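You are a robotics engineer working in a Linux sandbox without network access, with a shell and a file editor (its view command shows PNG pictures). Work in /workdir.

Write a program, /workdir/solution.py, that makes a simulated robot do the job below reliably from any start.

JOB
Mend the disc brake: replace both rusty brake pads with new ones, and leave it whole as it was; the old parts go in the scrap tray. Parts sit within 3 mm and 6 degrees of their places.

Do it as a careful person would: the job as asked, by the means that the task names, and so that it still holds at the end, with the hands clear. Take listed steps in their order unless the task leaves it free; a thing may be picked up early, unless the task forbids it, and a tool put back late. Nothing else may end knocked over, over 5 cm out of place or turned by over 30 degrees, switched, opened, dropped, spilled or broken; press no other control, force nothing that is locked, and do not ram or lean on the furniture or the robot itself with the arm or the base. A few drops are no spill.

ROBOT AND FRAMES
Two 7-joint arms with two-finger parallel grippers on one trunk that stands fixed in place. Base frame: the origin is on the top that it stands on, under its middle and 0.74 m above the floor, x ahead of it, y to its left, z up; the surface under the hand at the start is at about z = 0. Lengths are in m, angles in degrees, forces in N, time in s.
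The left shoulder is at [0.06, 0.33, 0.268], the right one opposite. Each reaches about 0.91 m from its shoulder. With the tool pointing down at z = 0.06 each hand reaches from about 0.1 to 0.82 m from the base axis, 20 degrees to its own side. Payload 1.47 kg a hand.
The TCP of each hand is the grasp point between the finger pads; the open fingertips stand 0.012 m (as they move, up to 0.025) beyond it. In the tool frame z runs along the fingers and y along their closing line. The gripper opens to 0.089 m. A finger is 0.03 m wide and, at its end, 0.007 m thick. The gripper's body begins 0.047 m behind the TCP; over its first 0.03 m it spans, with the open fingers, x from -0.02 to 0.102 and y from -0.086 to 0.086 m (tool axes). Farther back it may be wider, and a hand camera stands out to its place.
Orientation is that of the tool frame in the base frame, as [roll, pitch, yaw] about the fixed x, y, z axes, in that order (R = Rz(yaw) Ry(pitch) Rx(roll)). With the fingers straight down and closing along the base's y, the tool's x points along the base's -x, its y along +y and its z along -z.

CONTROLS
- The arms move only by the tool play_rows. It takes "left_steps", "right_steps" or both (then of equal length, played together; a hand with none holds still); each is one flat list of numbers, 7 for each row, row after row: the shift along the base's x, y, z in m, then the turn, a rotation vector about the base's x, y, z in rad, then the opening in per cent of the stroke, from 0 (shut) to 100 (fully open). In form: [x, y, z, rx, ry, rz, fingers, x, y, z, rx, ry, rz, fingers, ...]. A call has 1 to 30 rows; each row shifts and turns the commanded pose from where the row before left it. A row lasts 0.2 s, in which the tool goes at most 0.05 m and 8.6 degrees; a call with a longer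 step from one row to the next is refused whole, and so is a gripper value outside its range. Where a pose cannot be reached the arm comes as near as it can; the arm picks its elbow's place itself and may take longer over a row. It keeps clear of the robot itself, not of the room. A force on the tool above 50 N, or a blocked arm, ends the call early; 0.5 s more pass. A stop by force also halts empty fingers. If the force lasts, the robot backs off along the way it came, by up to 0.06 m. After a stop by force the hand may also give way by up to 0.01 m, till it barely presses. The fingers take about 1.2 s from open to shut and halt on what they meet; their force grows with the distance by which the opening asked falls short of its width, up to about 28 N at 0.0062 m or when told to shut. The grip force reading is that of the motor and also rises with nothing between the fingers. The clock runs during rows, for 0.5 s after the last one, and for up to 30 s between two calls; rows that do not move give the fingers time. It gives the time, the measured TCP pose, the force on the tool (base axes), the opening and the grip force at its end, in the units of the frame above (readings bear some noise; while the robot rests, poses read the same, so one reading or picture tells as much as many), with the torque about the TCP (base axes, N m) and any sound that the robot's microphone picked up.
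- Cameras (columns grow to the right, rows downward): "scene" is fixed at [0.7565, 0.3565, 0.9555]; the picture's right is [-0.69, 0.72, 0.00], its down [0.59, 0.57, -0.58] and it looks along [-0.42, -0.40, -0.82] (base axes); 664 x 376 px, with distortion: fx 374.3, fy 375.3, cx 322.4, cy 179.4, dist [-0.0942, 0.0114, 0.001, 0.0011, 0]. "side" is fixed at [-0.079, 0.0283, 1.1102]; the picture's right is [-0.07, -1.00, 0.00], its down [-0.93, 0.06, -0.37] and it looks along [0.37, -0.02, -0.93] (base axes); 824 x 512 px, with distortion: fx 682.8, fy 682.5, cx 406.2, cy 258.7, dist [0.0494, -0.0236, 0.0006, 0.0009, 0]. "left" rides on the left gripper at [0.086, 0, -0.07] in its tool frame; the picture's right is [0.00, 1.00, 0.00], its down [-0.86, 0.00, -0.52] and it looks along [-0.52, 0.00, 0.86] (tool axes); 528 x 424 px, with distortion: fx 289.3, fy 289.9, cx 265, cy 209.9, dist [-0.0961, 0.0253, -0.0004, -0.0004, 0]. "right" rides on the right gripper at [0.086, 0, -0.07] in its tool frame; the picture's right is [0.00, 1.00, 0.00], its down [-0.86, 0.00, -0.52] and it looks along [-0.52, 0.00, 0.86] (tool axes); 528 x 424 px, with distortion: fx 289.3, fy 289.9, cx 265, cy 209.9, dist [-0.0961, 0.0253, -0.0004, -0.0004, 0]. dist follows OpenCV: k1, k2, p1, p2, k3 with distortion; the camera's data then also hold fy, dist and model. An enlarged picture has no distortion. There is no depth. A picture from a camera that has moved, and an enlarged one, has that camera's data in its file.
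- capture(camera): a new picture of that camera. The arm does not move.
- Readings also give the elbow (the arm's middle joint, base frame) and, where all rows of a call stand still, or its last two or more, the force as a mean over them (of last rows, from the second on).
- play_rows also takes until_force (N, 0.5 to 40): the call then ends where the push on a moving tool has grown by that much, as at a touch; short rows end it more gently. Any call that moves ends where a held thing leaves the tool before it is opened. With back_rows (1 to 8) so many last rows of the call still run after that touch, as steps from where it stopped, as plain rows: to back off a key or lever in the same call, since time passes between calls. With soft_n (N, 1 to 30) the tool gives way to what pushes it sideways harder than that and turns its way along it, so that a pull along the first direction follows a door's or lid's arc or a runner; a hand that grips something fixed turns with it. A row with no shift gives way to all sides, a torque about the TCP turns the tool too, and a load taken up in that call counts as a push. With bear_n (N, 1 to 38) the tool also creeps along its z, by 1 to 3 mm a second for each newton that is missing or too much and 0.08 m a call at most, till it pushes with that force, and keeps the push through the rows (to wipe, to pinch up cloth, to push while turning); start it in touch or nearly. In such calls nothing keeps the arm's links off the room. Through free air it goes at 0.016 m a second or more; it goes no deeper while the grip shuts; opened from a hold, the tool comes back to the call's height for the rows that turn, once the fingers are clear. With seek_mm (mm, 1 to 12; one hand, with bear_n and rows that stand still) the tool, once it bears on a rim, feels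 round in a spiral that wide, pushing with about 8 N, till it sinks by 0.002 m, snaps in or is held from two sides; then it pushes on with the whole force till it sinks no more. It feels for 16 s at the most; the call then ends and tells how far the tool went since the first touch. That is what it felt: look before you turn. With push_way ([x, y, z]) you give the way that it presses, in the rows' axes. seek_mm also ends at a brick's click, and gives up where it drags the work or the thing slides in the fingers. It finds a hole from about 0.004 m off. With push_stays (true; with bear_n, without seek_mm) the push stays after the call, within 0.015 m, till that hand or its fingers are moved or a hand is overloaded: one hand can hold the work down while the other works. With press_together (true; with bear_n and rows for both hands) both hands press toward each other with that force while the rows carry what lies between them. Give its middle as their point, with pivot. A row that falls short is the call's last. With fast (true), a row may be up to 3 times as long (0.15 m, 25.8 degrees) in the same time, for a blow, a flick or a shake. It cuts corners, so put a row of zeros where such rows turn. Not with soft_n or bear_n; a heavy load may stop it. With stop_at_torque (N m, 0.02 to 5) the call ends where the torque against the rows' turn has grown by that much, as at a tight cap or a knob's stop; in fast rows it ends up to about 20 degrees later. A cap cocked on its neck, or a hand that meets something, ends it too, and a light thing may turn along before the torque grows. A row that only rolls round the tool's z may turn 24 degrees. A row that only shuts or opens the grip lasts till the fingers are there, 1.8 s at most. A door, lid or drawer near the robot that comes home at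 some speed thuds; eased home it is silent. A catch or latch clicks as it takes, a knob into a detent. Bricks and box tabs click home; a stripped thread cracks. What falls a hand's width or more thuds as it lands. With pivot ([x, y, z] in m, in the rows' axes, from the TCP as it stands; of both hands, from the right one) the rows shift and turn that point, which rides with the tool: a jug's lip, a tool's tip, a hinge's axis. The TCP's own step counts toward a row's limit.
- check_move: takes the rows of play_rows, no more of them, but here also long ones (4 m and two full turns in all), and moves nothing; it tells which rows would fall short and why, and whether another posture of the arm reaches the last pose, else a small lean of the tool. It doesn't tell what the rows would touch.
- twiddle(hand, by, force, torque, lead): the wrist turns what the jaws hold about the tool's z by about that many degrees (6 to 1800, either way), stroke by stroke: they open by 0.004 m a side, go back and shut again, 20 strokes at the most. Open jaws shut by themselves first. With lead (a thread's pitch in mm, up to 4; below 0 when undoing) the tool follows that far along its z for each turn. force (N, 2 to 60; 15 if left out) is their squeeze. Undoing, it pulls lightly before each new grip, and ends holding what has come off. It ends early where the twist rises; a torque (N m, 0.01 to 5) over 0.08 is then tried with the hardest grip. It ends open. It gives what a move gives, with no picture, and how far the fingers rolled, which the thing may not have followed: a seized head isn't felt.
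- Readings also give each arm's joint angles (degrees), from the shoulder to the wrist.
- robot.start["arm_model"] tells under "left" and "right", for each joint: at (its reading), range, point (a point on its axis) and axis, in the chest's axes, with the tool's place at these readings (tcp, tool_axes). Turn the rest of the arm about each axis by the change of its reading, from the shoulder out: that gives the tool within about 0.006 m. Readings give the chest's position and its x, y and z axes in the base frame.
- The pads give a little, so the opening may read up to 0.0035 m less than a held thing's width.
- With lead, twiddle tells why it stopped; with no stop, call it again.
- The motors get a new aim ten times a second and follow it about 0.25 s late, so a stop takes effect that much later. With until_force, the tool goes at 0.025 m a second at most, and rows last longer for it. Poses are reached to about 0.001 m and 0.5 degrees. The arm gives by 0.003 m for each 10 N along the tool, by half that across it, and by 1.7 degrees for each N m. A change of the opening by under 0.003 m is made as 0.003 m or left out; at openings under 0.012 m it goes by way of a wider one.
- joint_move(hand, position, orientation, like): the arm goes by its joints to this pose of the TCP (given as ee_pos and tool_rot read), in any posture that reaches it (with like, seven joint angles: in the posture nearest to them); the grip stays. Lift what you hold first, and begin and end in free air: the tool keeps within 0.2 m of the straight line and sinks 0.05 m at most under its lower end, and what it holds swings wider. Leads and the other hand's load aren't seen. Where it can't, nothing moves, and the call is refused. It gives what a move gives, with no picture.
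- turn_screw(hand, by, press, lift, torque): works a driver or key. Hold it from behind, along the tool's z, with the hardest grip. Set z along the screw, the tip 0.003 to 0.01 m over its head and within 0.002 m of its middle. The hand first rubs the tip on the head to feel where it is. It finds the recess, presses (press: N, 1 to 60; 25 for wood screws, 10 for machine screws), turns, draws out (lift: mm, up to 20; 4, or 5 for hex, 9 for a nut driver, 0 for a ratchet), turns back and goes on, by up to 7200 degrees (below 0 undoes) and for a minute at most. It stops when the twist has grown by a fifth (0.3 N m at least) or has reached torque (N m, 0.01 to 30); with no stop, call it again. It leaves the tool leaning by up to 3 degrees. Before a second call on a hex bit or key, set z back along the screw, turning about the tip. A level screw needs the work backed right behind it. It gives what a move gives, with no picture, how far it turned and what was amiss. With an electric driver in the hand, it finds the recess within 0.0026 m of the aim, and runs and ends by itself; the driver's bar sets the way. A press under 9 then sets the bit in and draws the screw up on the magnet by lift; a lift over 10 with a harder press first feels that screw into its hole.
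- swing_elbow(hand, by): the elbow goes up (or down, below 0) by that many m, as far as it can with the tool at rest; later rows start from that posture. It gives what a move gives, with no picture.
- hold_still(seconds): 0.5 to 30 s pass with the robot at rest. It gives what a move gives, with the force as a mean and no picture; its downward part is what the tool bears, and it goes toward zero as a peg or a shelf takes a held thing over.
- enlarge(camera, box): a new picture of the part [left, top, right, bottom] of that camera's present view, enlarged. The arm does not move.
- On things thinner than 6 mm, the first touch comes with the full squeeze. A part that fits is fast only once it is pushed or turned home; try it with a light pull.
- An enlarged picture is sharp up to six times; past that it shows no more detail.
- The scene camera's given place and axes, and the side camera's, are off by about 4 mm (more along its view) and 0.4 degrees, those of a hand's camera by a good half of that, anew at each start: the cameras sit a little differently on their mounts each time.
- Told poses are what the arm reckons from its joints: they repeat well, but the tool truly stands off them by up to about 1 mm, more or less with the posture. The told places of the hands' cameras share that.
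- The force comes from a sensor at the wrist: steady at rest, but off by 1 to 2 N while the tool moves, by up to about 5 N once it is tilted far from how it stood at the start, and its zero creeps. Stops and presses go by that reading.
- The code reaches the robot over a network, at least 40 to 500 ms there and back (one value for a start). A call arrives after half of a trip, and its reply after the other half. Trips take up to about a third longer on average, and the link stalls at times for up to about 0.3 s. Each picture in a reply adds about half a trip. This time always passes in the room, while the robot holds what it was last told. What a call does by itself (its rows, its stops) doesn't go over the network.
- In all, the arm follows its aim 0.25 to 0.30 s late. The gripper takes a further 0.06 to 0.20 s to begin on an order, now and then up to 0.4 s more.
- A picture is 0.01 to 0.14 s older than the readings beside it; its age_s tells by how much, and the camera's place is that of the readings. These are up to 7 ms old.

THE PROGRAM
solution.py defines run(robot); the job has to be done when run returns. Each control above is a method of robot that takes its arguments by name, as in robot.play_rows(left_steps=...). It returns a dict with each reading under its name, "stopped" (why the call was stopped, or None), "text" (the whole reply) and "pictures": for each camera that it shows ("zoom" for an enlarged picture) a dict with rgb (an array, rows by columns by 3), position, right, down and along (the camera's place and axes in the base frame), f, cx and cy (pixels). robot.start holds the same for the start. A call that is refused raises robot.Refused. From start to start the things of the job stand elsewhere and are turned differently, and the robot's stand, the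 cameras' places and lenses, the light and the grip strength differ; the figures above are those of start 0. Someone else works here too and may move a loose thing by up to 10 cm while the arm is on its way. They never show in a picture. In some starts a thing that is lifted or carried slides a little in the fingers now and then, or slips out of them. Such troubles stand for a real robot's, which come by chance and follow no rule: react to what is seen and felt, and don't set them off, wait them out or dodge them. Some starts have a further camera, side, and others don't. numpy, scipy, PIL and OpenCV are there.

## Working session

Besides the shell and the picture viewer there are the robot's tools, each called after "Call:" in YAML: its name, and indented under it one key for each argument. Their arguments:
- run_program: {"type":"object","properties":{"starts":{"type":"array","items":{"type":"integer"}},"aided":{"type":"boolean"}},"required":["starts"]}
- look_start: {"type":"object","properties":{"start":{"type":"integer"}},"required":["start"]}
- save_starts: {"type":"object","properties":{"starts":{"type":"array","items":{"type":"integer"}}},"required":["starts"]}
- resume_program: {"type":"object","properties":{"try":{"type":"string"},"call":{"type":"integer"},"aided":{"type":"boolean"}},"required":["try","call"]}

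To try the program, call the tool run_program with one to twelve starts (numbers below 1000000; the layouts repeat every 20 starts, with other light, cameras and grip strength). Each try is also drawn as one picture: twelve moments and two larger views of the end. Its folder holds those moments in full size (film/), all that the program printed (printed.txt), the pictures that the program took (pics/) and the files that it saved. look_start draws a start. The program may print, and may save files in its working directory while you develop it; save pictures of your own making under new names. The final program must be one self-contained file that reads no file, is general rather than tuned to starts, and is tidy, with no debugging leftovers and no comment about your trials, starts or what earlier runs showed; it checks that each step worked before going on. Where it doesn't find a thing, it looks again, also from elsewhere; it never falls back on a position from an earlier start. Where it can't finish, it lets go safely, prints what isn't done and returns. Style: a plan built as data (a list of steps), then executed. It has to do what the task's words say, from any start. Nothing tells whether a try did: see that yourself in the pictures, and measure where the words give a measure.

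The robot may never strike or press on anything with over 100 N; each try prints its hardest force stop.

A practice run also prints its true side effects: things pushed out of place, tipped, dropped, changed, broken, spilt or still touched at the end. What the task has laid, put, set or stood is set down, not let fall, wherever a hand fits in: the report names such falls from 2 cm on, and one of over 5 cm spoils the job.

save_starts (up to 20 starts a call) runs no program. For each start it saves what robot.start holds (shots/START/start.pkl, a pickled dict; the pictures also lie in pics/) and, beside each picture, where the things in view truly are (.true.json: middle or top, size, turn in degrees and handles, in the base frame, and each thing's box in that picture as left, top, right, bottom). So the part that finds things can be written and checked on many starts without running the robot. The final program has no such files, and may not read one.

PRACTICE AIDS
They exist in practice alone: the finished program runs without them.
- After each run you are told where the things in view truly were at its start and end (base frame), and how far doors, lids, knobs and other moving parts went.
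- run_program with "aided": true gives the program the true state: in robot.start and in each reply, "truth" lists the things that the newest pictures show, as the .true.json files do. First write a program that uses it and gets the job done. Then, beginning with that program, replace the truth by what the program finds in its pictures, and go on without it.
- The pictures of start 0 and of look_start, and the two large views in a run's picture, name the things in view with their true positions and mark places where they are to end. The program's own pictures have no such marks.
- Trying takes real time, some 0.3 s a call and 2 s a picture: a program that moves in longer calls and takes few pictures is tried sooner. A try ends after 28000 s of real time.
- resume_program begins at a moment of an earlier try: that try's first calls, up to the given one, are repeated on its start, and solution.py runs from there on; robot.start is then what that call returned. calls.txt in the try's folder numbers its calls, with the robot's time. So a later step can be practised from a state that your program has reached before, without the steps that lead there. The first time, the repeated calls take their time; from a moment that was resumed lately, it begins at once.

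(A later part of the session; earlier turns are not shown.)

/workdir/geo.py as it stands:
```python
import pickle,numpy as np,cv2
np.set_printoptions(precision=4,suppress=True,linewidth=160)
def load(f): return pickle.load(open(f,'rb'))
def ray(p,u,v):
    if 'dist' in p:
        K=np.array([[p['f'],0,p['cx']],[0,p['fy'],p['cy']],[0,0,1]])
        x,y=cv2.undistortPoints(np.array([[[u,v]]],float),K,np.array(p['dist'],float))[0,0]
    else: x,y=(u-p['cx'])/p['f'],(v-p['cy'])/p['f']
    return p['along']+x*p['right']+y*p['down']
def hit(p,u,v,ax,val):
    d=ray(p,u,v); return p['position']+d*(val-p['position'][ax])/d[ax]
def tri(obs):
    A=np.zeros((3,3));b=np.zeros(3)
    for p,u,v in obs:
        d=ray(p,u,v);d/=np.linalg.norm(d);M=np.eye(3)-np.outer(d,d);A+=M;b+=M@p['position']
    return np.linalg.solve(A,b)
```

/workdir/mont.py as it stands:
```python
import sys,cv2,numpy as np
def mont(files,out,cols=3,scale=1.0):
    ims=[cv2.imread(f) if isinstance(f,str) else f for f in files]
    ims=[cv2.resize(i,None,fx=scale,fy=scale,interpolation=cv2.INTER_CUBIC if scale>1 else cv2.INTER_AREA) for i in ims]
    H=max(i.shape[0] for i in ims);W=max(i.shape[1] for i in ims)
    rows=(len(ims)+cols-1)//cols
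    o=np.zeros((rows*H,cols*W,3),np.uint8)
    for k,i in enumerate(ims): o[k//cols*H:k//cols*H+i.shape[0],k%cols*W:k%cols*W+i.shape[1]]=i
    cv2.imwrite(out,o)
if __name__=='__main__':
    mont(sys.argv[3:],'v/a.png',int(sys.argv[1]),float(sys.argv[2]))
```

View /workdir/v/a.png

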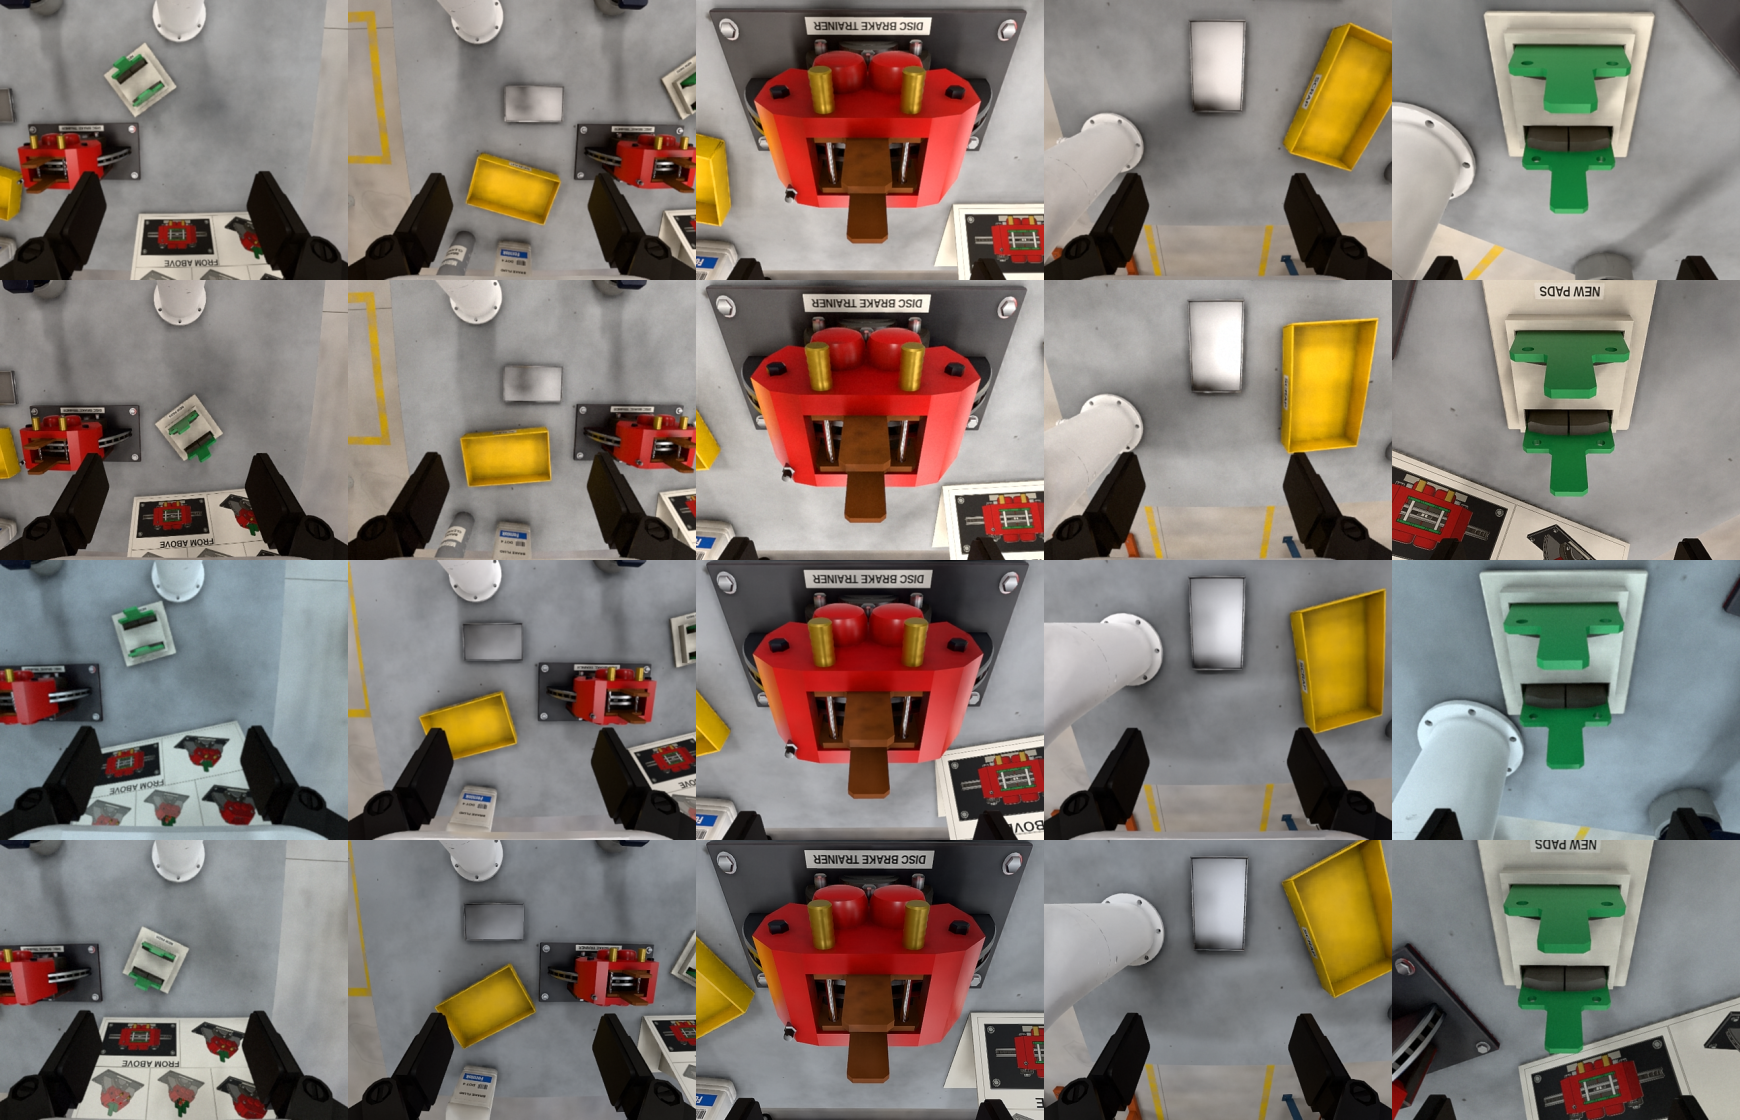

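```bash
mkdir -p /workdir/src; cd /workdir; cat > src/10_geometry.py <<'E'
# ---------------------------------------------------------------- geometry

def pose(at=(0, 0, 0), yaw=0, pitch=0, roll=0):
    """A 4 x 4 placement; the angles are in degrees."""
    matrix = np.eye(4)
    matrix[:3, :3] = Rotation.from_euler("xyz", [roll, pitch, yaw], degrees=True).as_matrix()
    matrix[:3, 3] = at
    return matrix


def twist(values):
    """The placement for a shift and a rotation vector."""
    matrix = pose(values[:3])
    matrix[:3, :3] = Rotation.from_rotvec(values[3:]).as_matrix()
    return matrix


def shifted(placement, x=0, y=0, z=0):
    """The placement moved along the base's axes."""
    return pose((x, y, z)) @ placement


def carry(placement, points):
    return np.asarray(points, float) @ placement[:3, :3].T + placement[:3, 3]


def heading(direction):
    return np.degrees(np.arctan2(direction[1], direction[0]))


def wrap(angle, low=-180, period=360):
    return (angle - low) % period + low


def angle_between(first, second):
    return np.degrees(Rotation.from_matrix(first[:3, :3].T @ second[:3, :3]).magnitude())


def gap_between(first, second):
    return np.linalg.norm(first[:3, 3] - second[:3, 3])


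def unit(vectors):
    return vectors / np.linalg.norm(vectors, axis=-1, keepdims=True)


E
cat > src/20_engine.py <<'E'
# ---------------------------------------------------------------- pictures and model fitting

class View:
    """A picture and its camera, with the camera's own shift and colour cast taken out."""

    def __init__(self, picture, shift=(0, 0, 0), gain=(1, 1, 1)):
        self.axes = np.array([picture[name] for name in ("right", "down", "along")], float)
        self.origin = np.asarray(picture["position"], float) + np.asarray(shift) @ self.axes
        self.focal = np.array([picture["f"], picture.get("fy", picture["f"])], float)
        self.centre = np.array([picture["cx"], picture["cy"]], float)
        self.dist = np.asarray(picture.get("dist", np.zeros(5)), float)
        self.rgb = np.asarray(picture["rgb"], np.float32) * np.float32(gain) / 255
        self.size = np.array(self.rgb.shape[1::-1])

    def project(self, points):
        local = (points - self.origin) @ self.axes.T
        depth = np.maximum(local[..., 2], 1e-3)
        x, y = (np.clip(local[..., i] / depth, -1.5, 1.5) for i in (0, 1))
        k1, k2, p1, p2, k3 = self.dist
        r2 = x * x + y * y
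        radial = 1 + r2 * (k1 + r2 * (k2 + r2 * k3))
        bent = np.stack([x * radial + 2 * p1 * x * y + p2 * (r2 + 2 * x * x),
                         y * radial + 2 * p2 * x * y + p1 * (r2 + 2 * y * y)], -1)
        return bent * self.focal + self.centre

    def on_level(self, pixel, height):
        """Where the ray through a pixel meets a level plane; None if it does not go down."""
        flat = (np.asarray(pixel, float) - self.centre) / self.focal
        x, y = cv2.undistortPoints(flat.reshape(1, 1, 2), np.eye(3), self.dist)[0, 0]
        ray = np.array([x, y, 1]) @ self.axes
        return self.origin + ray * (height - self.origin[2]) / ray[2] if ray[2] < -0.05 else None

    def shows(self, pixels):
        return np.all((pixels > 2) & (pixels < self.size - 3), -1)


def sample(image, pixels):
    return map_coordinates(image, [pixels[..., 1], pixels[..., 0]], order=1, mode="nearest")


@dataclass
class Edges:
    """Points along a model's edges. `cue` weighs red, green and blue so that the body is the higher side."""
    at: np.ndarray
    along: np.ndarray
    out: np.ndarray
    cue: tuple
    faces: np.ndarray = None

    def seen_from(self, eye):
        """Which points count from this eye: the outline if their two faces are known, else all."""
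        if self.faces is None:
            return np.ones(len(self.at), bool)
        facing = np.einsum("nkj,nj->nk", self.faces, unit(eye - self.at)) > 0
        return facing[:, 0] != facing[:, 1]

    def placed(self, placement):
        turn = placement[:3, :3].T
        faces = None if self.faces is None else self.faces @ turn
        return Edges(carry(placement, self.at), self.along @ turn, self.out @ turn, self.cue, faces)

    def where(self, keep):
        keep = keep(*self.at.T)
        faces = None if self.faces is None else self.faces[keep]
        return Edges(self.at[keep], self.along[keep], self.out[keep], self.cue, faces)


def lines(segments, cue, spacing=0.002):
    """Edges from segments (start, end, outward direction) or (start, end, face normal, face normal)."""
    rows = []
    for start, end, *normals in segments:
        start, end = np.array(start, float), np.array(end, float)
        count = max(1, round(np.linalg.norm(end - start) / spacing))
        rows += [(start + (end - start) * (i + 0.5) / count, unit(end - start), np.sum(normals, 0), normals)
                 for i in range(count)]
    at, along, out, faces = (np.array(column, float) for column in zip(*rows))
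    return Edges(at, along, unit(out), cue, faces if faces.shape[1] == 2 else None)


def prism(outline, back, front, cue, spacing=0.002):
    """The edges of an anticlockwise (y, z) outline drawn out along x."""
    sides = [unit(np.array([0, b[1] - a[1], a[0] - b[0]])) for a, b in zip(outline, np.roll(outline, -1, 0))]
    segments = []
    for i, (a, b) in enumerate(zip(outline, np.roll(outline, -1, 0))):
        segments += [((back, *a), (back, *b), sides[i], (-1, 0, 0)),
                     ((front, *a), (front, *b), sides[i], (1, 0, 0))]
        if np.cross(sides[i - 1], sides[i])[0] > 0:
            segments.append(((back, *a), (front, *a), sides[i - 1], sides[i]))
    return lines(segments, cue, spacing)


def circle(radius, y=0, z=0, count=24):
    angles = np.arange(count) * 2 * np.pi / count
    return np.stack([y + radius * np.cos(angles), z + radius * np.sin(angles)], 1)


def mirrored(half):
    """A whole anticlockwise outline from its +y half, listed from the bottom up."""
    return np.array(half + [(-y, z) for y, z in reversed(half)], float)


def find_edges(view, edges, placement, reach):
    """Looks across each visible edge point, within `reach` m, for the step that its cue describes.

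    Returns the points, their normals in the picture, the pixels found and the number of points tried.
    """
    world = edges.placed(placement)
    pixels = view.project(world.at)
    keep = world.seen_from(view.origin) & view.shows(pixels)
    at, pixels = world.at[keep], pixels[keep]
    tangent = unit(view.project(at + 1e-4 * world.along[keep]) - pixels + 1e-9)
    normal = tangent[:, ::-1] * [1, -1]
    normal *= np.where(np.sum((view.project(at + 1e-4 * world.out[keep]) - pixels) * normal, 1) < 0, -1, 1)[:, None]
    span = max(2.5, reach * view.focal[0] / np.linalg.norm(world.at.mean(0) - view.origin))
    offsets = np.arange(-np.ceil(span) - 2, np.ceil(span) + 2.1, 0.5)
    image = cv2.GaussianBlur(view.rgb @ np.float32(edges.cue), (0, 0), 0.7)
    across = pixels[:, None] + offsets[None, :, None] * normal[:, None]
    profile = sum(sample(image, across + slide * tangent[:, None]) for slide in (-1, 0, 1)) / 3
    drop, offsets = profile[:, :-4] - profile[:, 4:], offsets[2:-2]
    peak = (drop[:, 1:-1] >= drop[:, :-2]) & (drop[:, 1:-1] > drop[:, 2:])
    merit = np.where(peak, drop[:, 1:-1], 0) * np.exp(-0.5 * (offsets[1:-1] / span) ** 2)
    rows, best = np.arange(len(at)), merit.argmax(1) + 1
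    low, top, high = (drop[rows, best + i] for i in (-1, 0, 1))
    offset = offsets[best] + 0.25 * (high - low) / np.maximum(2 * top - low - high, 1e-6)
    good = (merit[rows, best - 1] > 0) & (top > 0.035)
    return edges.at[keep][good], normal[good], (pixels + offset[:, None] * normal)[good], len(at)


def fit(model, views, guess, freedom, reaches=(0.006, 0.004, 0.002, 0.001, 0.001)):
    """Moves a model until its edges lie on the pictures' edges.

    `freedom` is how far it may be expected to move from the guess, along (m) and about (degrees) its own
    axes. Returns the placement and the share of the edge points that the pictures bear out.
    """
    scale = np.concatenate([freedom[:3], np.radians(freedom[3:])])
    values, support = np.zeros(6), 0.0
    for reach in reaches:
        found = [(view, *find_edges(view, edges, guess @ twist(values * scale), reach))
                 for view in views for edges in model]
        tried = sum(entry[4] for entry in found)

        def misses(trial):
            placement = guess @ twist(trial * scale)
            return np.concatenate([np.sum((view.project(carry(placement, at)) - pixels) * normal, 1)
                                   for view, at, normal, pixels, _ in found])

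        for _ in range(4):
            miss = misses(values)
            if len(miss) < 12:
                return guess, 0.0
            slope = np.stack([(misses(values + 0.01 * step) - miss) / 0.01 for step in np.eye(6)], 1)
            spread = max(0.6, 1.5 * np.median(np.abs(miss)))
            weight = min(1, 200 / len(miss)) / spread ** 2 / (1 + (miss / spread) ** 2 / 2) ** 2
            values = values - np.linalg.solve(slope.T @ (slope * weight[:, None]) + np.eye(6),
                                              slope.T @ (weight * miss) + values)
        support = np.sum(np.abs(misses(values)) < 1.5) / tried
    return guess @ twist(values * scale), support


E
cat > src/00_head.py <<'E'
"""Replaces both pads of the disc brake."""

from dataclasses import dataclass, field

import cv2
import numpy as np
from scipy.ndimage import map_coordinates
from scipy.spatial.transform import Rotation


E
cat > dev.py <<'E'
import glob,pickle,json,sys
for f in sorted(glob.glob('/workdir/src/*.py')): exec(compile(open(f).read(),f,'exec'))
np.set_printoptions(precision=4,suppress=True,linewidth=170)
from mont import mont
def load(f): return pickle.load(open(f,'rb'))
def draw(view,model,P,scale=2,reach=None,im=None,col=(0,255,255)):
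    if im is None:
        im=cv2.resize(np.clip(view.rgb[:,:,::-1]*255,0,255).astype(np.uint8),None,fx=scale,fy=scale,interpolation=cv2.INTER_CUBIC)
    for e in model:
        w=e.placed(P); px=view.project(w.at[w.seen_from(view.origin)])
        for u in px: cv2.circle(im,tuple(int(round(x)) for x in (u+0.5)*scale-0.5),1,col,-1)
    return im
def par(P):
    return np.r_[P[:3,3]*1000,Rotation.from_matrix(P[:3,:3]).as_euler('xyz',degrees=True)].round(2)
def adjust(make,p0,data,iters=3,reach=0.001,reg=1e-3):
    """refine model parameters; data = list of (view, placement)"""
    p=np.array(p0,float)
    for it in range(iters):
        J=[];r=[]
        m0=make(p); ms=[make(p+1e-6*e) for e in np.eye(len(p))]
        for view,P in data:
            for k,e in enumerate(m0):
                at,n,px,_=find_edges(view,e,P,reach)
                if not len(at): continue
                idx=[np.argmin(np.abs(e.at-a).sum(1)) for a in at]
                f=lambda m:np.sum((view.project(carry(P,m[k].at[idx]))-px)*n,1)
                r0=f(m0); r.append(r0); J.append(np.stack([(f(m)-r0)/1e-6 if len(m[k].at)==len(e.at) else 0*r0 for m in ms],1))
        J=np.vstack(J);r=np.concatenate(r); w=1/(1+r**2/1.0)**2
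        p-=np.linalg.solve(J.T@(J*w[:,None])+np.eye(len(p))*reg*1e9,J.T@(w*r))
    return p,np.median(np.abs(r))
E
cat > t_f.py <<'E'
from dev import *
CAM=np.eye(4); CAM[:3,:3]=np.array([[0,1,0],[-0.8558,0,-0.5173],[-0.5173,0,0.8558]]).T; CAM[:3,3]=[0.086,0,-0.07]
def toolview(p):
    q=dict(p); q['position']=CAM[:3,3]; q['right'],q['down'],q['along']=CAM[:3,:3].T; return View(q)
p=load('shots/5/start.pkl')['pictures']['left']; v=toolview(p)
def hit(u,vv,ax,val):
    x,y=cv2.undistortPoints(((np.array([u,vv])-v.centre)/v.focal).reshape(1,1,2),np.eye(3),v.dist)[0,0]
    d=np.array([x,y,1])@v.axes; return v.origin+d*(val-v.origin[ax])/d[ax]
for a in[(147,263,1,-.04435),(159,303,1,-.04435),(159,315,1,-.04435),(132,386,1,-.04435),(129,258,2,.012),(143,258,2,.012),(127,260,0,.015),(111,289,0,.015),(105,292,0,.015),(73,346,0,.015)]: print(a,hit(*a))
def make(q):
    a,b,c,d,e,f,g,h=q
    segs=[]
    for s in(-1,1):
        segs+=[((0.011,s*.04435,a),(-0.011,s*.04435,b),(0,-s,1)),((c,s*.04435,0.007),(d,s*.04435,-0.02),(-1,-s,0)),
           ((0.013,s*0.047,e),(0.013,s*0.051,e),(0,0,1)),((0.015,s*f,0.010),(0.015,s*f,-0.002),(0,s,0)),((0.015,s*g,-0.006),(0.015,s*h,-0.022),(0,s,0))]
    return [lines(segs,(-.33,-.33,-.33),0.001)]
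q=[0.011,0.011,-0.015,-0.015,0.012,0.052,0.054,0.054]
views=[toolview(load(f'shots/{s}/start.pkl')['pictures'][h]) for s in range(20) for h in('left','right')]
for it in range(4):
    res=[fit(make(q),[v],np.eye(4),(.003,.003,.003,0.01,.01,.01),(0.005,0.003,0.001,0.001)) for v in views]
    T=np.array([r[0][:3,3] for r in res]); print('mean',T.mean(0),'sd',T.std(0),'sup',np.sort([r[1] for r in res])[[0,3,20]])
    q,m=adjust(make,q,[(v,shifted(r[0],*-T.mean(0)*[1,0,1]*0)) for v,r in zip(views,res)],reach=0.002); print(q,m)
mont([draw(views[i],make(q),res[i][0],3)[700:,100:1500] for i in(0,5,13)],'v/a.png',1)
E
python3 t_f.py
```

```text
(147, 263, 1, -0.04435) [ 0.0137 -0.0444  0.011 ]
(159, 303, 1, -0.04435) [-0.0085 -0.0444  0.0112]
(159, 315, 1, -0.04435) [-0.0127 -0.0443  0.0083]
(132, 386, 1, -0.04435) [-0.0116 -0.0444 -0.022 ]
(129, 258, 2, 0.012) [ 0.0152 -0.0514  0.012 ]
(143, 258, 2, 0.012) [ 0.0153 -0.0459  0.012 ]
(127, 260, 0, 0.015) [ 0.015  -0.0519  0.0111]
(111, 289, 0, 0.015) [ 0.015  -0.0515 -0.0036]
(105, 292, 0, 0.015) [ 0.015  -0.0529 -0.005 ]
(73, 346, 0, 0.015) [ 0.015  -0.0529 -0.025 ]
mean [ 0.0007 -0.0002  0.0006] sd [0.0017 0.0016 0.002 ] sup [0.5864 0.6728 0.7469]
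[ 0.011   0.0109 -0.0148 -0.0149  0.0126  0.0516  0.0528  0.053 ] 0.23249001801013816
mean [ 0.0006 -0.0002  0.0006] sd [0.0017 0.0016 0.002 ] sup [0.7716 0.8765 0.9568]
[ 0.011   0.0109 -0.0146 -0.0147  0.0128  0.0516  0.0526  0.0527] 0.15750660002232095
mean [ 0.0005 -0.0003  0.0007] sd [0.0016 0.0016 0.0019] sup [0.4691 0.9198 0.9753]
[ 0.0109  0.0109 -0.0146 -0.0147  0.0128  0.0517  0.0526  0.0527] 0.16771239042283007
mean [ 0.0005 -0.0003  0.0007] sd [0.0016 0.0016 0.0019] sup [0.463  0.9198 0.9753]
[ 0.0109  0.0109 -0.0146 -0.0147  0.0128  0.0517  0.0525  0.0527] 0.16785164177417322
```

```bash
cd /workdir; cat > src/30_models.py <<'E'
# ---------------------------------------------------------------- the things, in their own frames

DARK = (-0.33, -0.33, -0.33)

TOOL_DOWN = pose(roll=180, yaw=180)
CAMERA_ON_TOOL = pose((0.086, 0, -0.07), yaw=90, roll=-31.15)
OPEN_FINGERS = [lines([segment for side in (-1, 1) for segment in (
    ((0.0115, side * 0.04435, 0.0115), (-0.0105, side * 0.04435, 0.0115), (0, -side, 1)),
    ((-0.0142, side * 0.04435, 0.0076), (-0.0142, side * 0.04435, -0.0194), (-1, -side, 0)),
    ((0.0135, side * 0.047, 0.0134), (0.0135, side * 0.051, 0.0134), (0, 0, 1)),
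    ((0.0155, side * 0.0517, 0.0106), (0.0155, side * 0.0517, -0.0014), (0, side, 0)),
    ((0.0155, side * 0.0526, -0.0054), (0.0155, side * 0.0526, -0.0214), (0, side, 0)))], DARK, 0.001)]


def camera_shift(pictures):
    """How far a hand's camera sits from its told place, in its own axes, judged by the open fingers."""
    right, down, along = CAMERA_ON_TOOL[:3, :3].T
    views = [View(dict(picture, position=CAMERA_ON_TOOL[:3, 3], right=right, down=down, along=along))
             for picture in pictures]
    fingers, support = fit(OPEN_FINGERS, views, pose(), (0.003, 0.003, 0.003, 0, 0, 0),
                           (0.006, 0.005, 0.003, 0.001, 0.001))
    return -fingers[:3, 3] @ CAMERA_ON_TOOL[:3, :3], support


E
cat >> dev.py <<'E'
def truthB(s):
    th={}
    for f in glob.glob(f'/workdir/shots/{s%20}/pics/*.true.json'):
        for t in json.load(open(f))['things']: th.setdefault(t['name'],{})[tuple(t.get('centre',t.get('top')))]=t
    B=np.mean(list(th['rusty brake pad']),0)*[1,1,0]
    return B,th
def calib(s,h):
    names={'left':['surveyL','calL1'],'right':['surveyR','calR1','dish','tray']}[h]
    return camera_shift([load(f'/workdir/runs/008_start{s}/{n}.pkl') for n in names])[0]
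E
cat > t_g.py <<'E'
from dev import *
print(CAMERA_ON_TOOL[:3,:3].T)
for s in range(10):
  for h,names in {'left':['surveyL','calL1'],'right':['surveyR','calR1','dish','tray']}.items():
    r=[camera_shift([load(f'runs/008_start{s}/{n}.pkl')]) for n in names]
    S=np.array([x[0] for x in r])*1000
    print(s,h,S.mean(0).round(1),np.ptp(S,axis=0).round(2),[round(float(x[1]),2) for x in r])
import geo
sh=calib(0,'right'); B=np.array([.39,-.075,0])
def L(f):
    p=load(f); p['position']=p['position']+sh@np.array([p['right'],p['down'],p['along']]); return p
f2=L('runs/002_start0/front2.pkl'); f1=L('runs/002_start0/front.pkl'); top=L('runs/004_start0/top2.pkl')
def F(x,y): return f1,(x-739)/1.4,(y-595)/1.4
def F2(x,y): return f2,x/1.4,(y-1190)/1.4
def T(x,y): return top,x-1056,y-850
for a in[F(903,660),F(832,703),F(820,735),F(840,893),F(922,915),F(1322,915),F(1402,893),F(1337,660),F(1410,705),F2(118,1197),F2(215,1224),F2(42,1268),F2(160,1593),T(1165,938),T(1497,937),T(1085,930),T(1219,924),T(1442,923)]: print((geo.hit(*a,0,.39-.0405)-B)*1000)
for a in[T(1168,994),T(1496,994),T(1189,1169),T(1473,1169),T(1197,1207),T(1468,1207)]: print((geo.hit(*a,2,.162)-B)*1000)
E
python3 t_g.py
```

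```text
[[ 0.      1.      0.    ]
 [-0.8558  0.     -0.5173]
 [-0.5173  0.      0.8558]]
0 left [ 0.1  2.9 -2.7] [0.01 0.01 0.02] [0.98, 0.99]
0 right [-2.2 -0.9 -0.6] [0.02 0.06 0.04] [0.92, 0.96, 1.0, 1.0]
1 left [-0.9  0.4  2.4] [0.   0.01 0.02] [1.0, 0.98]
1 right [ 1.8 -1.3 -2.3] [0.04 0.03 0.13] [0.98, 0.91, 1.0, 1.0]
2 left [ 0.8 -2.5  0.5] [0.01 0.02 0.04] [0.98, 0.96]
2 right [-3.6  0.6  2. ] [0.03 0.03 0.08] [1.0, 0.97, 1.0, 1.0]
3 left [0.4 0.6 2.3] [0.01 0.07 0.04] [0.94, 0.98]
3 right [-0.3  3.2  3.1] [0.03 0.09 0.12] [0.99, 0.93, 0.99, 0.99]
4 left [-1.2 -1.1 -1.3] [0.02 0.01 0.03] [1.0, 0.98]
4 right [ 3.2 -0.4 -0.1] [0.04 0.03 0.06] [0.97, 0.99, 1.0, 1.0]
5 left [ 0.9  0.5 -3. ] [0.01 0.03 0.05] [0.94, 0.99]
5 right [ 0.9 -1.3 -1.8] [0.04 0.04 0.08] [1.0, 0.94, 1.0, 0.99]
6 left [ 2.1  3.  -0.9] [0.01 0.01 0.03] [0.89, 0.93]
6 right [ 0.6  2.  -0.2] [0.05 0.08 0.02] [1.0, 0.94, 1.0, 1.0]
7 left [-0.2  0.6  3.8] [0.01 0.01 0.01] [0.97, 0.98]
7 right [-0.1 -0.9 -0.6] [0.03 0.08 0.07] [0.87, 0.94, 1.0, 1.0]
8 left [ 1.2 -1.5  1.1] [0.   0.03 0.07] [0.97, 0.98]
8 right [ 2.  -0.   3.4] [0.04 0.03 0.05] [1.0, 0.99, 1.0, 1.0]
9 left [1.9 0.7 1.7] [0.03 0.03 0.02] [0.99, 0.98]
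9 right [ 0.1 -0.7  0.9] [0.02 0.1  0.15] [1.0, 0.97, 1.0, 0.99]
[-40.5    -65.6225  74.0592]
[-40.5    -80.6968  94.2838]
[-40.5    -79.7067 107.4384]
[-40.5    -59.424  156.1185]
[-40.5    -41.1069 161.3087]
[-40.5     40.4254 161.1688]
[-40.5     58.4458 155.9149]
[-40.5     65.6626  73.8087]
[-40.5     80.6618  94.8489]
[-40.5    -65.1455  73.8608]
[-40.5    -40.1907  81.8094]
[-40.5    -79.3815  93.5428]
[-40.5    -41.7206 160.9493]
[-40.5    -38.5782 164.8599]
[-40.5     37.797  164.4873]
[-40.5    -58.8594 158.0713]
[-40.5    -27.6166 152.9347]
[-40.5     26.9387 152.3432]
[-25.9926 -40.0616 162.    ]
[-25.8429  39.9862 162.    ]
[ 25.6308 -40.0166 162.    ]
[ 25.8538  40.1358 162.    ]
[ 39.0529 -39.0013 162.    ]
[ 39.2919  40.173  162.    ]
```

```bash
cd /workdir; cat > t_c.py <<'E'
from dev import *
RED=(1,-1,0); BRIGHT=(0.6,0.2,0.2); BRASS=(0,1,-0.3)
def make(q):
    a,top,y1,z1,y2,z2,y3,z3,y4,z4,px,py,hl,hr,hz=q
    outline=mirrored([(0.040,0.080),(y1,z1),(y2,z2),(y3,z3),(y4,z4),(0.040,top)])
    body=prism(outline,-a,a,RED,0.003).where(lambda x,y,z:(abs(y)>0.042)|((z>0.15)&(abs(y)>0.02)))
    rim=lines([((sx*px,s*0.019,top),(sx*px,s*0.038,top),(-sx,0,0)) for sx in(-1,1) for s in(-1,1)]+[((-0.018,s*py,top),(0.018,s*py,top),(0,-s,0)) for s in(-1,1)],BRIGHT)
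    heads=[prism(circle(hr,s*0.028,hz),hl,-0.0405,BRASS).where(lambda x,y,z:x<-0.044) for s in(-1,1)]
    return [body,rim]+heads
q=[0.039,0.162,0.0665,0.072,0.0815,0.093,0.080,0.135,0.060,0.156,0.026,0.040,-0.064,0.007,0.15]
data=[]
for s in range(10):
    for h,n in(('right','calR'),('left','calL')):
        data.append((View(load(f'runs/008_start{s}/{n}.pkl'),calib(s,h)),pose(truthB(s)[0])))
for it in range(4):
    res=[fit(make(q),[v],P,(.005,.005,.003,0.1,.1,3)) for v,P in data]
    T=np.array([par(np.linalg.inv(P)@r[0]) for r,(v,P) in zip(res,data)]); print('mean',T.mean(0),'sd',T.std(0),'sup',np.sort([r[1] for r in res])[[0,3,10]])
    q,m=adjust(make,q,[(v,r[0]) for (v,P),r in zip(data,res)],reach=0.003 if it<2 else 0.0015,reg=1e-3); print(q*1000,m)
print(T[::2].mean(0),T[::2].std(0),T[1::2].mean(0),T[1::2].std(0))
mont([draw(data[i][0],make(q),res[i][0],1.7) for i in(0,9)],'v/a.png',2)
E
python3 t_c.py
```

```text
mean [ 1.3905 -0.1495 -1.935  -0.012  -0.067   0.0015] sd [0.8044 1.0243 0.6751 0.0129 0.011  0.1154] sup [0.6086 0.6634 0.7007]
[ 40.0196 161.9967  66.7117  72.1758  78.8766 100.1518  79.0781 136.219   58.1374 157.7167  26.1645  40.7253 -64.7019   6.7481 151.1582] 0.2716393768787412
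mean [ 1.331  -0.1465 -1.9    -0.008  -0.047  -0.01  ] sd [1.0799 1.1446 0.7495 0.0965 0.1303 0.1093] sup [0.9172 0.9236 0.9302]
[ 40.1282 161.9744  66.7855  72.3183  78.8323 101.7044  78.9085 136.5564  58.6398 157.5085  26.1675  40.7299 -64.7422   6.74   151.1706] 0.16013649106026465
mean [ 1.295  -0.146  -1.8985 -0.0095 -0.0315 -0.009 ] sd [1.091  1.1433 0.7465 0.0946 0.1362 0.1089] sup [0.9178 0.9241 0.9274]
[ 40.1482 161.964   66.7655  72.4345  78.809  101.8063  78.8781 136.625   58.8024 157.4498  26.1732  40.7316 -64.747    6.7395 151.157 ] 0.14983543753622286
mean [ 1.2705 -0.1455 -1.8965 -0.0095 -0.022  -0.0085] sd [1.0887 1.143  0.7473 0.0951 0.1364 0.1091] sup [0.9145 0.9208 0.9274]
[ 40.1558 161.9579  66.7552  72.5046  78.7951 101.8401  78.8691 136.6436  58.8354 157.4374  26.1775  40.7327 -64.7491   6.7393 151.1454] 0.14961977303028307
[ 1.321 -1.031 -2.492 -0.03   0.019 -0.053] [1.2666 0.7561 0.5861 0.0977 0.1417 0.1075] [ 1.22   0.74  -1.301  0.011 -0.063  0.036] [0.8725 0.6879 0.2534 0.0877 0.1173 0.0911]
```

View /workdir/v/a.png

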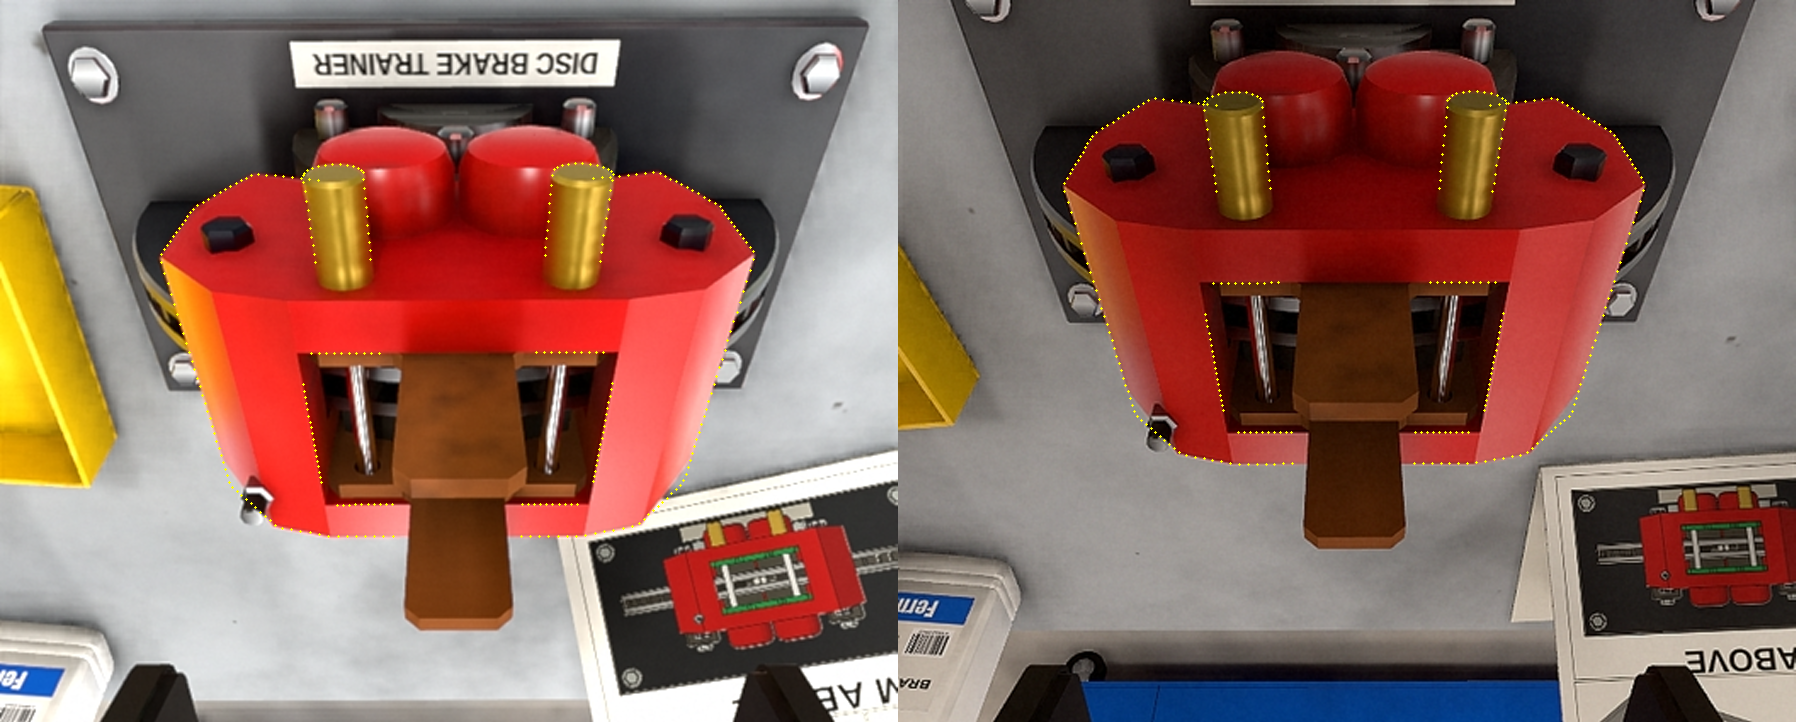

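```bash
cd /workdir; cat > t_c.py <<'E'
from dev import *
RED=(1,-1,0); BRIGHT=(0.6,0.2,0.2); BRASS=(0,1,-0.3); GREEN=(-0.7,1,-0.3)
def make(q):
    a,top,y1,z1,y2,z2,y3,z3,y4,z4,px,py,hl,hr,hz=q
    outline=mirrored([(0.040,0.0825),(y1,z1),(y2,z2),(y3,z3),(y4,z4),(0.040,top)])
    body=prism(outline,-a,a,RED,0.003).where(lambda x,y,z:((abs(y)>0.042)&((x<0.02)|(z>0.156)))|((z>0.15)&(abs(y)>0.02)&(abs(y)<0.056)))
    rim=lines([((sx*px,s*0.019,top),(sx*px,s*0.038,top),(-sx,0,0)) for sx in(-1,1) for s in(-1,1)]+[((-0.018,s*py,top),(0.018,s*py,top),(0,-s,0)) for s in(-1,1)],BRIGHT)
    heads=[prism(circle(hr,s*0.028,hz),hl,-0.0405,BRASS).where(lambda x,y,z:x<-0.044) for s in(-1,1)]
    return [body,rim]+heads
q=np.array([0.0396,0.162,0.066,0.074,0.078,0.103,0.078,0.137,0.058,0.1575,0.026,0.040,-0.0635,0.0068,0.15])
data=[]
for s in range(10):
    for h,n in(('right','calR'),('left','calL')):
        data.append((View(load(f'runs/008_start{s}/{n}.pkl'),calib(s,h)),pose(truthB(s)[0])))
for it in range(4):
    res=[fit(make(q),[v],P,(.005,.005,.003,0.1,.1,3)) for v,P in data]
    T=np.array([par(np.linalg.inv(P)@r[0]) for r,(v,P) in zip(res,data)]); print('mean',T.mean(0),'sd',T.std(0),'sup',np.sort([r[1] for r in res])[[0,3,10]])
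    q,m=adjust(make,q,[(v,shifted(r[0],*(-T.mean(0)[:3]/1000*[1,0,1]*(it<2)))) for (v,P),r in zip(data,res)],reach=0.002 if it<2 else 0.0015,reg=1e-3); print(q*1000,m)
print(np.hstack([T[::2],T[1::2]])[:,[0,1,2,5,6,7,8,11]])
# pad: origin at the bottom of the plate's middle, x toward the lining
def pad(q,cue=GREEN):
    t,w,c1,c2,h,tw,c3,H,hr,hz=q
    o=mirrored([(w-c1,0),(w,c1),(w,h-c2),(w-c2,h),(tw,h),(tw,H-c3),(tw-c3,H)])
    return [prism(o,-t,t,cue)]
q=np.array([0.0025,0.039,0.003,0.005,0.064,0.014,0.004,0.114,0.004,0.054])
data=[]
for s in range(10):
    B,th=truthB(s); v=View(load(f'runs/008_start{s}/rack.pkl'),calib(s,'left'))
    for c,t in th['new brake pad'].items():
        data.append((v,pose((c[0],c[1],0.01),t['yaw']+90)@pose((-0.005,0,0))))
shL,shR=calib(0,'left'),calib(0,'right')
for n,sx,yaw in(('hover0',-1,0),('hover1',1,180)):
    data.append((View(load(f'runs/006_start0/{n}.pkl'),shL),pose((.39+sx*.023,-.075,.171),yaw)))
for n,P in(('hover0',0),):pass
for it in range(4):
    res=[fit(pad(q),[v],P,(.003,.003,.002,1,1,2)) for v,P in data]
    T=np.array([par(np.linalg.inv(P)@r[0]) for r,(v,P) in zip(res,data)]); print('mean',T.mean(0),'sd',T.std(0),'sup',np.sort([r[1] for r in res])[[0,3,10]])
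    q,m=adjust(pad,q,[(v,r[0]) for (v,P),r in zip(data,res)],reach=0.0015,reg=1e-2); print(q*1000,m)
print(T[-2:])
mont([draw(data[i][0],pad(q),res[i][0],1.3) for i in(0,-2,-1)],'v/a.png',3)
E
python3 t_c.py
```

```text
mean [-0.358  -0.138   0.01   -0.0145  0.055  -0.0015] sd [1.0414 1.117  0.7935 0.074  0.1219 0.1022] sup [0.9664 0.9739 0.9813]
[ 39.9456 161.4587  65.7033  73.1316  77.8907 102.5311  77.957  136.9736  58.7215 156.755   25.971   40.3769 -63.5      6.775  148.9942] 0.1519447639584563
mean [ 0.0215 -0.123   0.0345 -0.003   0.0325 -0.0005] sd [1.0746 1.1426 0.7785 0.0964 0.1355 0.1057] sup [0.9701 0.9776 0.9851]
[ 39.9029 161.5477  65.6997  73.0552  77.8856 102.5124  77.9489 136.9907  58.7408 156.8317  25.9464  40.3557 -63.5      6.7682 149.0128] 0.14218579977748524
mean [ 0.0015 -0.123   0.0245 -0.002   0.022  -0.0015] sd [1.0762 1.1404 0.7815 0.0956 0.1367 0.1059] sup [0.9701 0.9776 0.9851]
[ 39.8885 161.5569  65.699   73.0153  77.8855 102.4953  77.9433 136.9825  58.7418 156.8359  25.9378  40.3476 -63.5      6.7659 149.0365] 0.14276904612779073
mean [-0.0045 -0.1225  0.0435 -0.0015  0.0185 -0.0015] sd [1.076  1.1401 0.7808 0.0962 0.1361 0.1059] sup [0.9701 0.9776 0.9851]
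[ 39.8788 161.5634  65.6963  73.0014  77.8814 102.4908  77.9364 136.981   58.7427 156.8392  25.9319  40.3412 -63.5      6.7645 149.0593] 0.1424199789762453
[[ 0.75 -0.09 -0.3   0.12 -1.07  1.1   0.83  0.06]
 [-0.04 -1.14 -0.92 -0.18 -0.42  0.46  0.65  0.03]
 [ 1.11 -0.48 -0.71  0.03  0.39  1.13  0.5   0.12]
 [-2.18 -1.34 -1.77  0.08  0.85  0.43  1.03  0.23]
 [ 0.71 -0.94 -0.58 -0.04  1.89  1.12  0.6   0.09]
 [ 1.53 -2.17 -0.05 -0.15 -0.65  0.35  0.97 -0.1 ]
 [-1.   -2.42 -1.4   0.01 -1.02  0.59  0.24  0.05]
 [ 1.69 -0.23 -0.03 -0.07  0.08  1.68  0.61 -0.04]
 [-0.4  -0.8   0.06 -0.08 -0.34 -0.77  0.95  0.06]
 [-1.46 -0.52 -0.28 -0.18 -0.51  1.59  0.47 -0.07]]
mean [ 0.5718 -0.1386  1.5559 -0.0382 -0.1773 -0.0891] sd [2.0558 1.1204 1.5351 0.3557 0.2843 0.3341] sup [0.5057 0.5619 0.5722]
[  2.5     39.0523   2.849    4.5819  64.0041  13.8378   4.01   113.9624   4.      54.    ] 0.24955679476260323
mean [ 0.5227 -0.1077  0.8841 -0.0005 -0.1564 -0.12  ] sd [2.0692 1.0807 1.3822 0.1988 0.4752 0.3246] sup [0.5029 0.6146 0.6302]
[  2.5     39.137    2.7418   4.4121  64.0768  13.683    3.9192 113.909    4.      54.    ] 0.13645805418489157
mean [ 0.62   -0.1055  0.8659 -0.0105 -0.2023 -0.1236] sd [2.0695 1.0825 1.459  0.199  0.4843 0.2895] sup [0.5593 0.6186 0.634 ]
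[  2.5     39.1629   2.6477   4.458   64.1128  13.6686   3.9061 113.8974   4.      54.    ] 0.1289951950311689
mean [ 0.6445 -0.1095  0.825  -0.0145 -0.2223 -0.1205] sd [2.0618 1.0821 1.4799 0.2004 0.4991 0.2853] sup [0.5667 0.6193 0.6345]
[  2.5     39.1751   2.5747   4.4755  64.1316  13.6694   3.9009 113.8946   4.      54.    ] 0.12886522710323203
[[-3.39  1.26 -4.88  0.41  0.08 -0.02]
 [ 3.21 -3.11  0.53 -0.66 -0.46 -0.19]]
```

View /workdir/v/a.png

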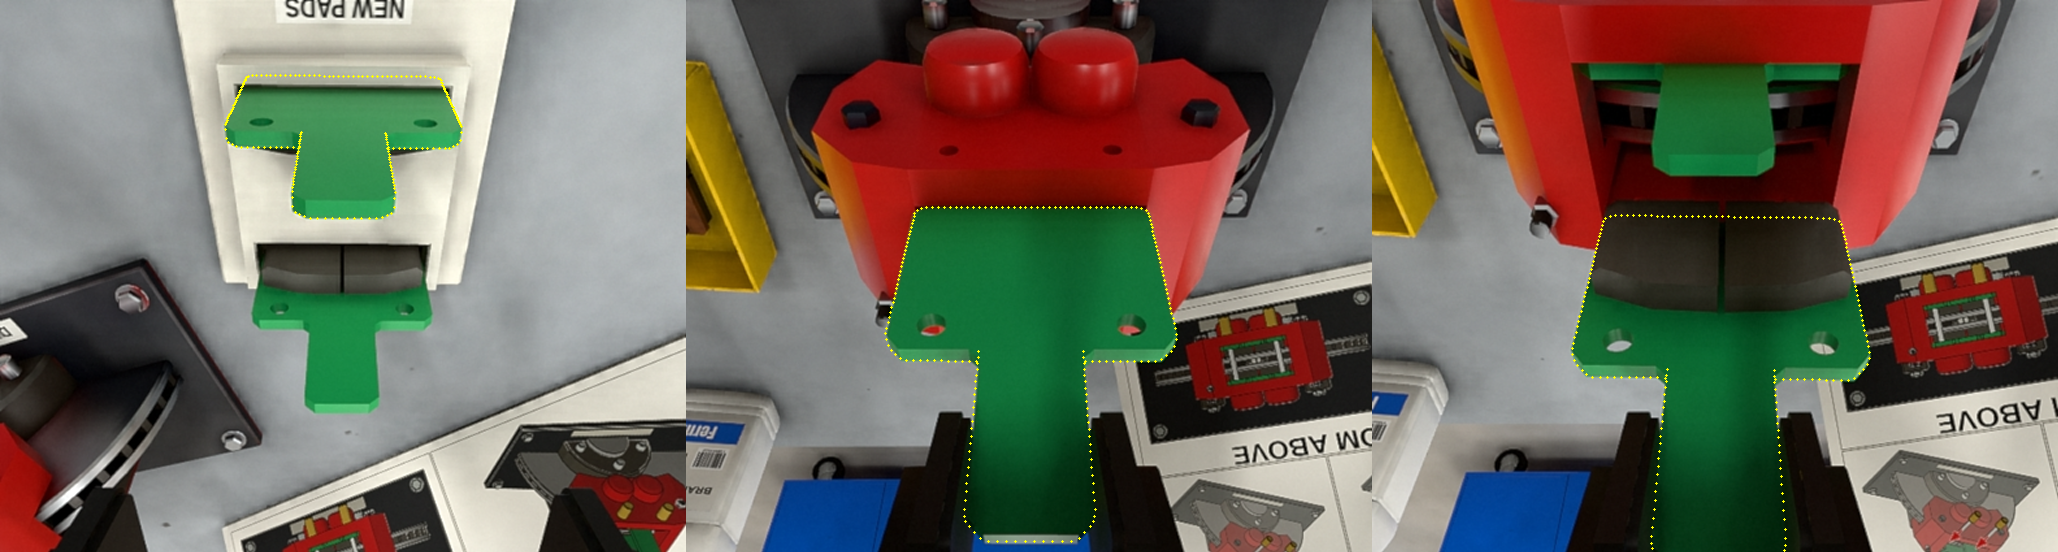

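```bash
cd /workdir; cat >> dev.py <<'E'
def ortho(view,P,yr,zr,res=0.0002,x=0):
    ys=np.arange(yr[0],yr[1],res); zs=np.arange(zr[1],zr[0],-res)
    Y,Z=np.meshgrid(ys,zs); pts=carry(P,np.stack([0*Y+x,Y,Z],-1)); px=view.project(pts).astype(np.float32)
    im=cv2.remap(np.clip(view.rgb[:,:,::-1]**0.7*255,0,255).astype(np.uint8),px[...,0],px[...,1],cv2.INTER_CUBIC)
    for y in np.arange(-0.2,0.2,0.01):
        u=int(round((y-yr[0])/res)); cv2.line(im,(u,0),(u,8),(255,0,0)); cv2.putText(im,'%d'%round(y*1000),(u-8,20),0,0.35,(255,0,0))
        w=int(round((zr[1]-y)/res)); cv2.line(im,(0,w),(8,w),(255,0,0)); cv2.putText(im,'%d'%round(y*1000),(10,w+3),0,0.35,(255,0,0))
    return im
E
cat > t_p.py <<'E'
from dev import *
shL,shR=calib(0,'left'),calib(0,'right')
ims=[]
v=View(load('runs/004_start0/tray0.pkl'),shR)
P=pose((0.437,-0.355,0.0115),-95)@pose(pitch=90)@pose((-0.005,0,-0.057))
ims.append(ortho(v,P,(-.05,.05),(-.01,.125),x=-0.0025))
v=View(load('runs/004_start0/tray1.pkl'),shR)
P=pose((0.436,-0.361,0.0265),-95)@pose(pitch=90)@pose(yaw=180)@pose((-0.005,0,-0.057))
ims.append(ortho(v,P,(-.05,.05),(-.01,.125),x=0.0125))
p=load('runs/004_start0/face2.pkl'); v=View(p,shL); print([t for t in p['truth'] if 'rusty' in t['name']])
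P=pose((0.329+0.0075,-0.075,0.216),-90)
ims.append(ortho(v,P,(-.02,.03),(-.01,.125),x=-0.038))
for n in('hover0','hover1'):
    p=load(f'runs/006_start0/{n}.pkl'); print(p['position'],p['f'],p['cx'],p['cy'],p['state'].get('left_ee_pos'),[t for t in p['truth'] if 'new' in t['name']])
cv2.imwrite('v/a.png',np.hstack(ims))
E
python3 t_p.py
```

```text
[{'name': 'rusty brake pad', 'centre': [0.341, -0.075, 0.266], 'size': [0.08, 0.015, 0.114], 'yaw': -90.0, 'tilt': 1, 'foot_top_z': [0.209, 0.323]}, {'name': 'rusty brake pad', 'centre': [0.408, -0.075, 0.153], 'size': [0.08, 0.015, 0.114], 'yaw': 90.0, 'tilt': 0, 'foot_top_z': [0.096, 0.21]}]
[ 0.2578 -0.0742  0.3182] 405.2 265.2 286.4 None [{'name': 'new brake pad', 'centre': [0.278, 0.202, 0.067], 'size': [0.08, 0.015, 0.114], 'yaw': -108.0, 'tilt': 0, 'foot_top_z': [0.01, 0.124]}, {'name': 'new brake pad', 'centre': [0.371, -0.075, 0.222], 'size': [0.08, 0.015, 0.114], 'yaw': -90.0, 'tilt': 1, 'foot_top_z': [0.165, 0.28]}]
[ 0.3037 -0.0734  0.3177] 405.2 266.6 286.4 None [{'name': 'new brake pad', 'centre': [0.407, -0.074, 0.228], 'size': [0.08, 0.015, 0.114], 'yaw': 90.0, 'tilt': 1, 'foot_top_z': [0.171, 0.286]}, {'name': 'new brake pad', 'centre': [0.372, -0.075, 0.153], 'size': [0.08, 0.015, 0.114], 'yaw': -90.0, 'tilt': 0, 'foot_top_z': [0.096, 0.21]}]
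```

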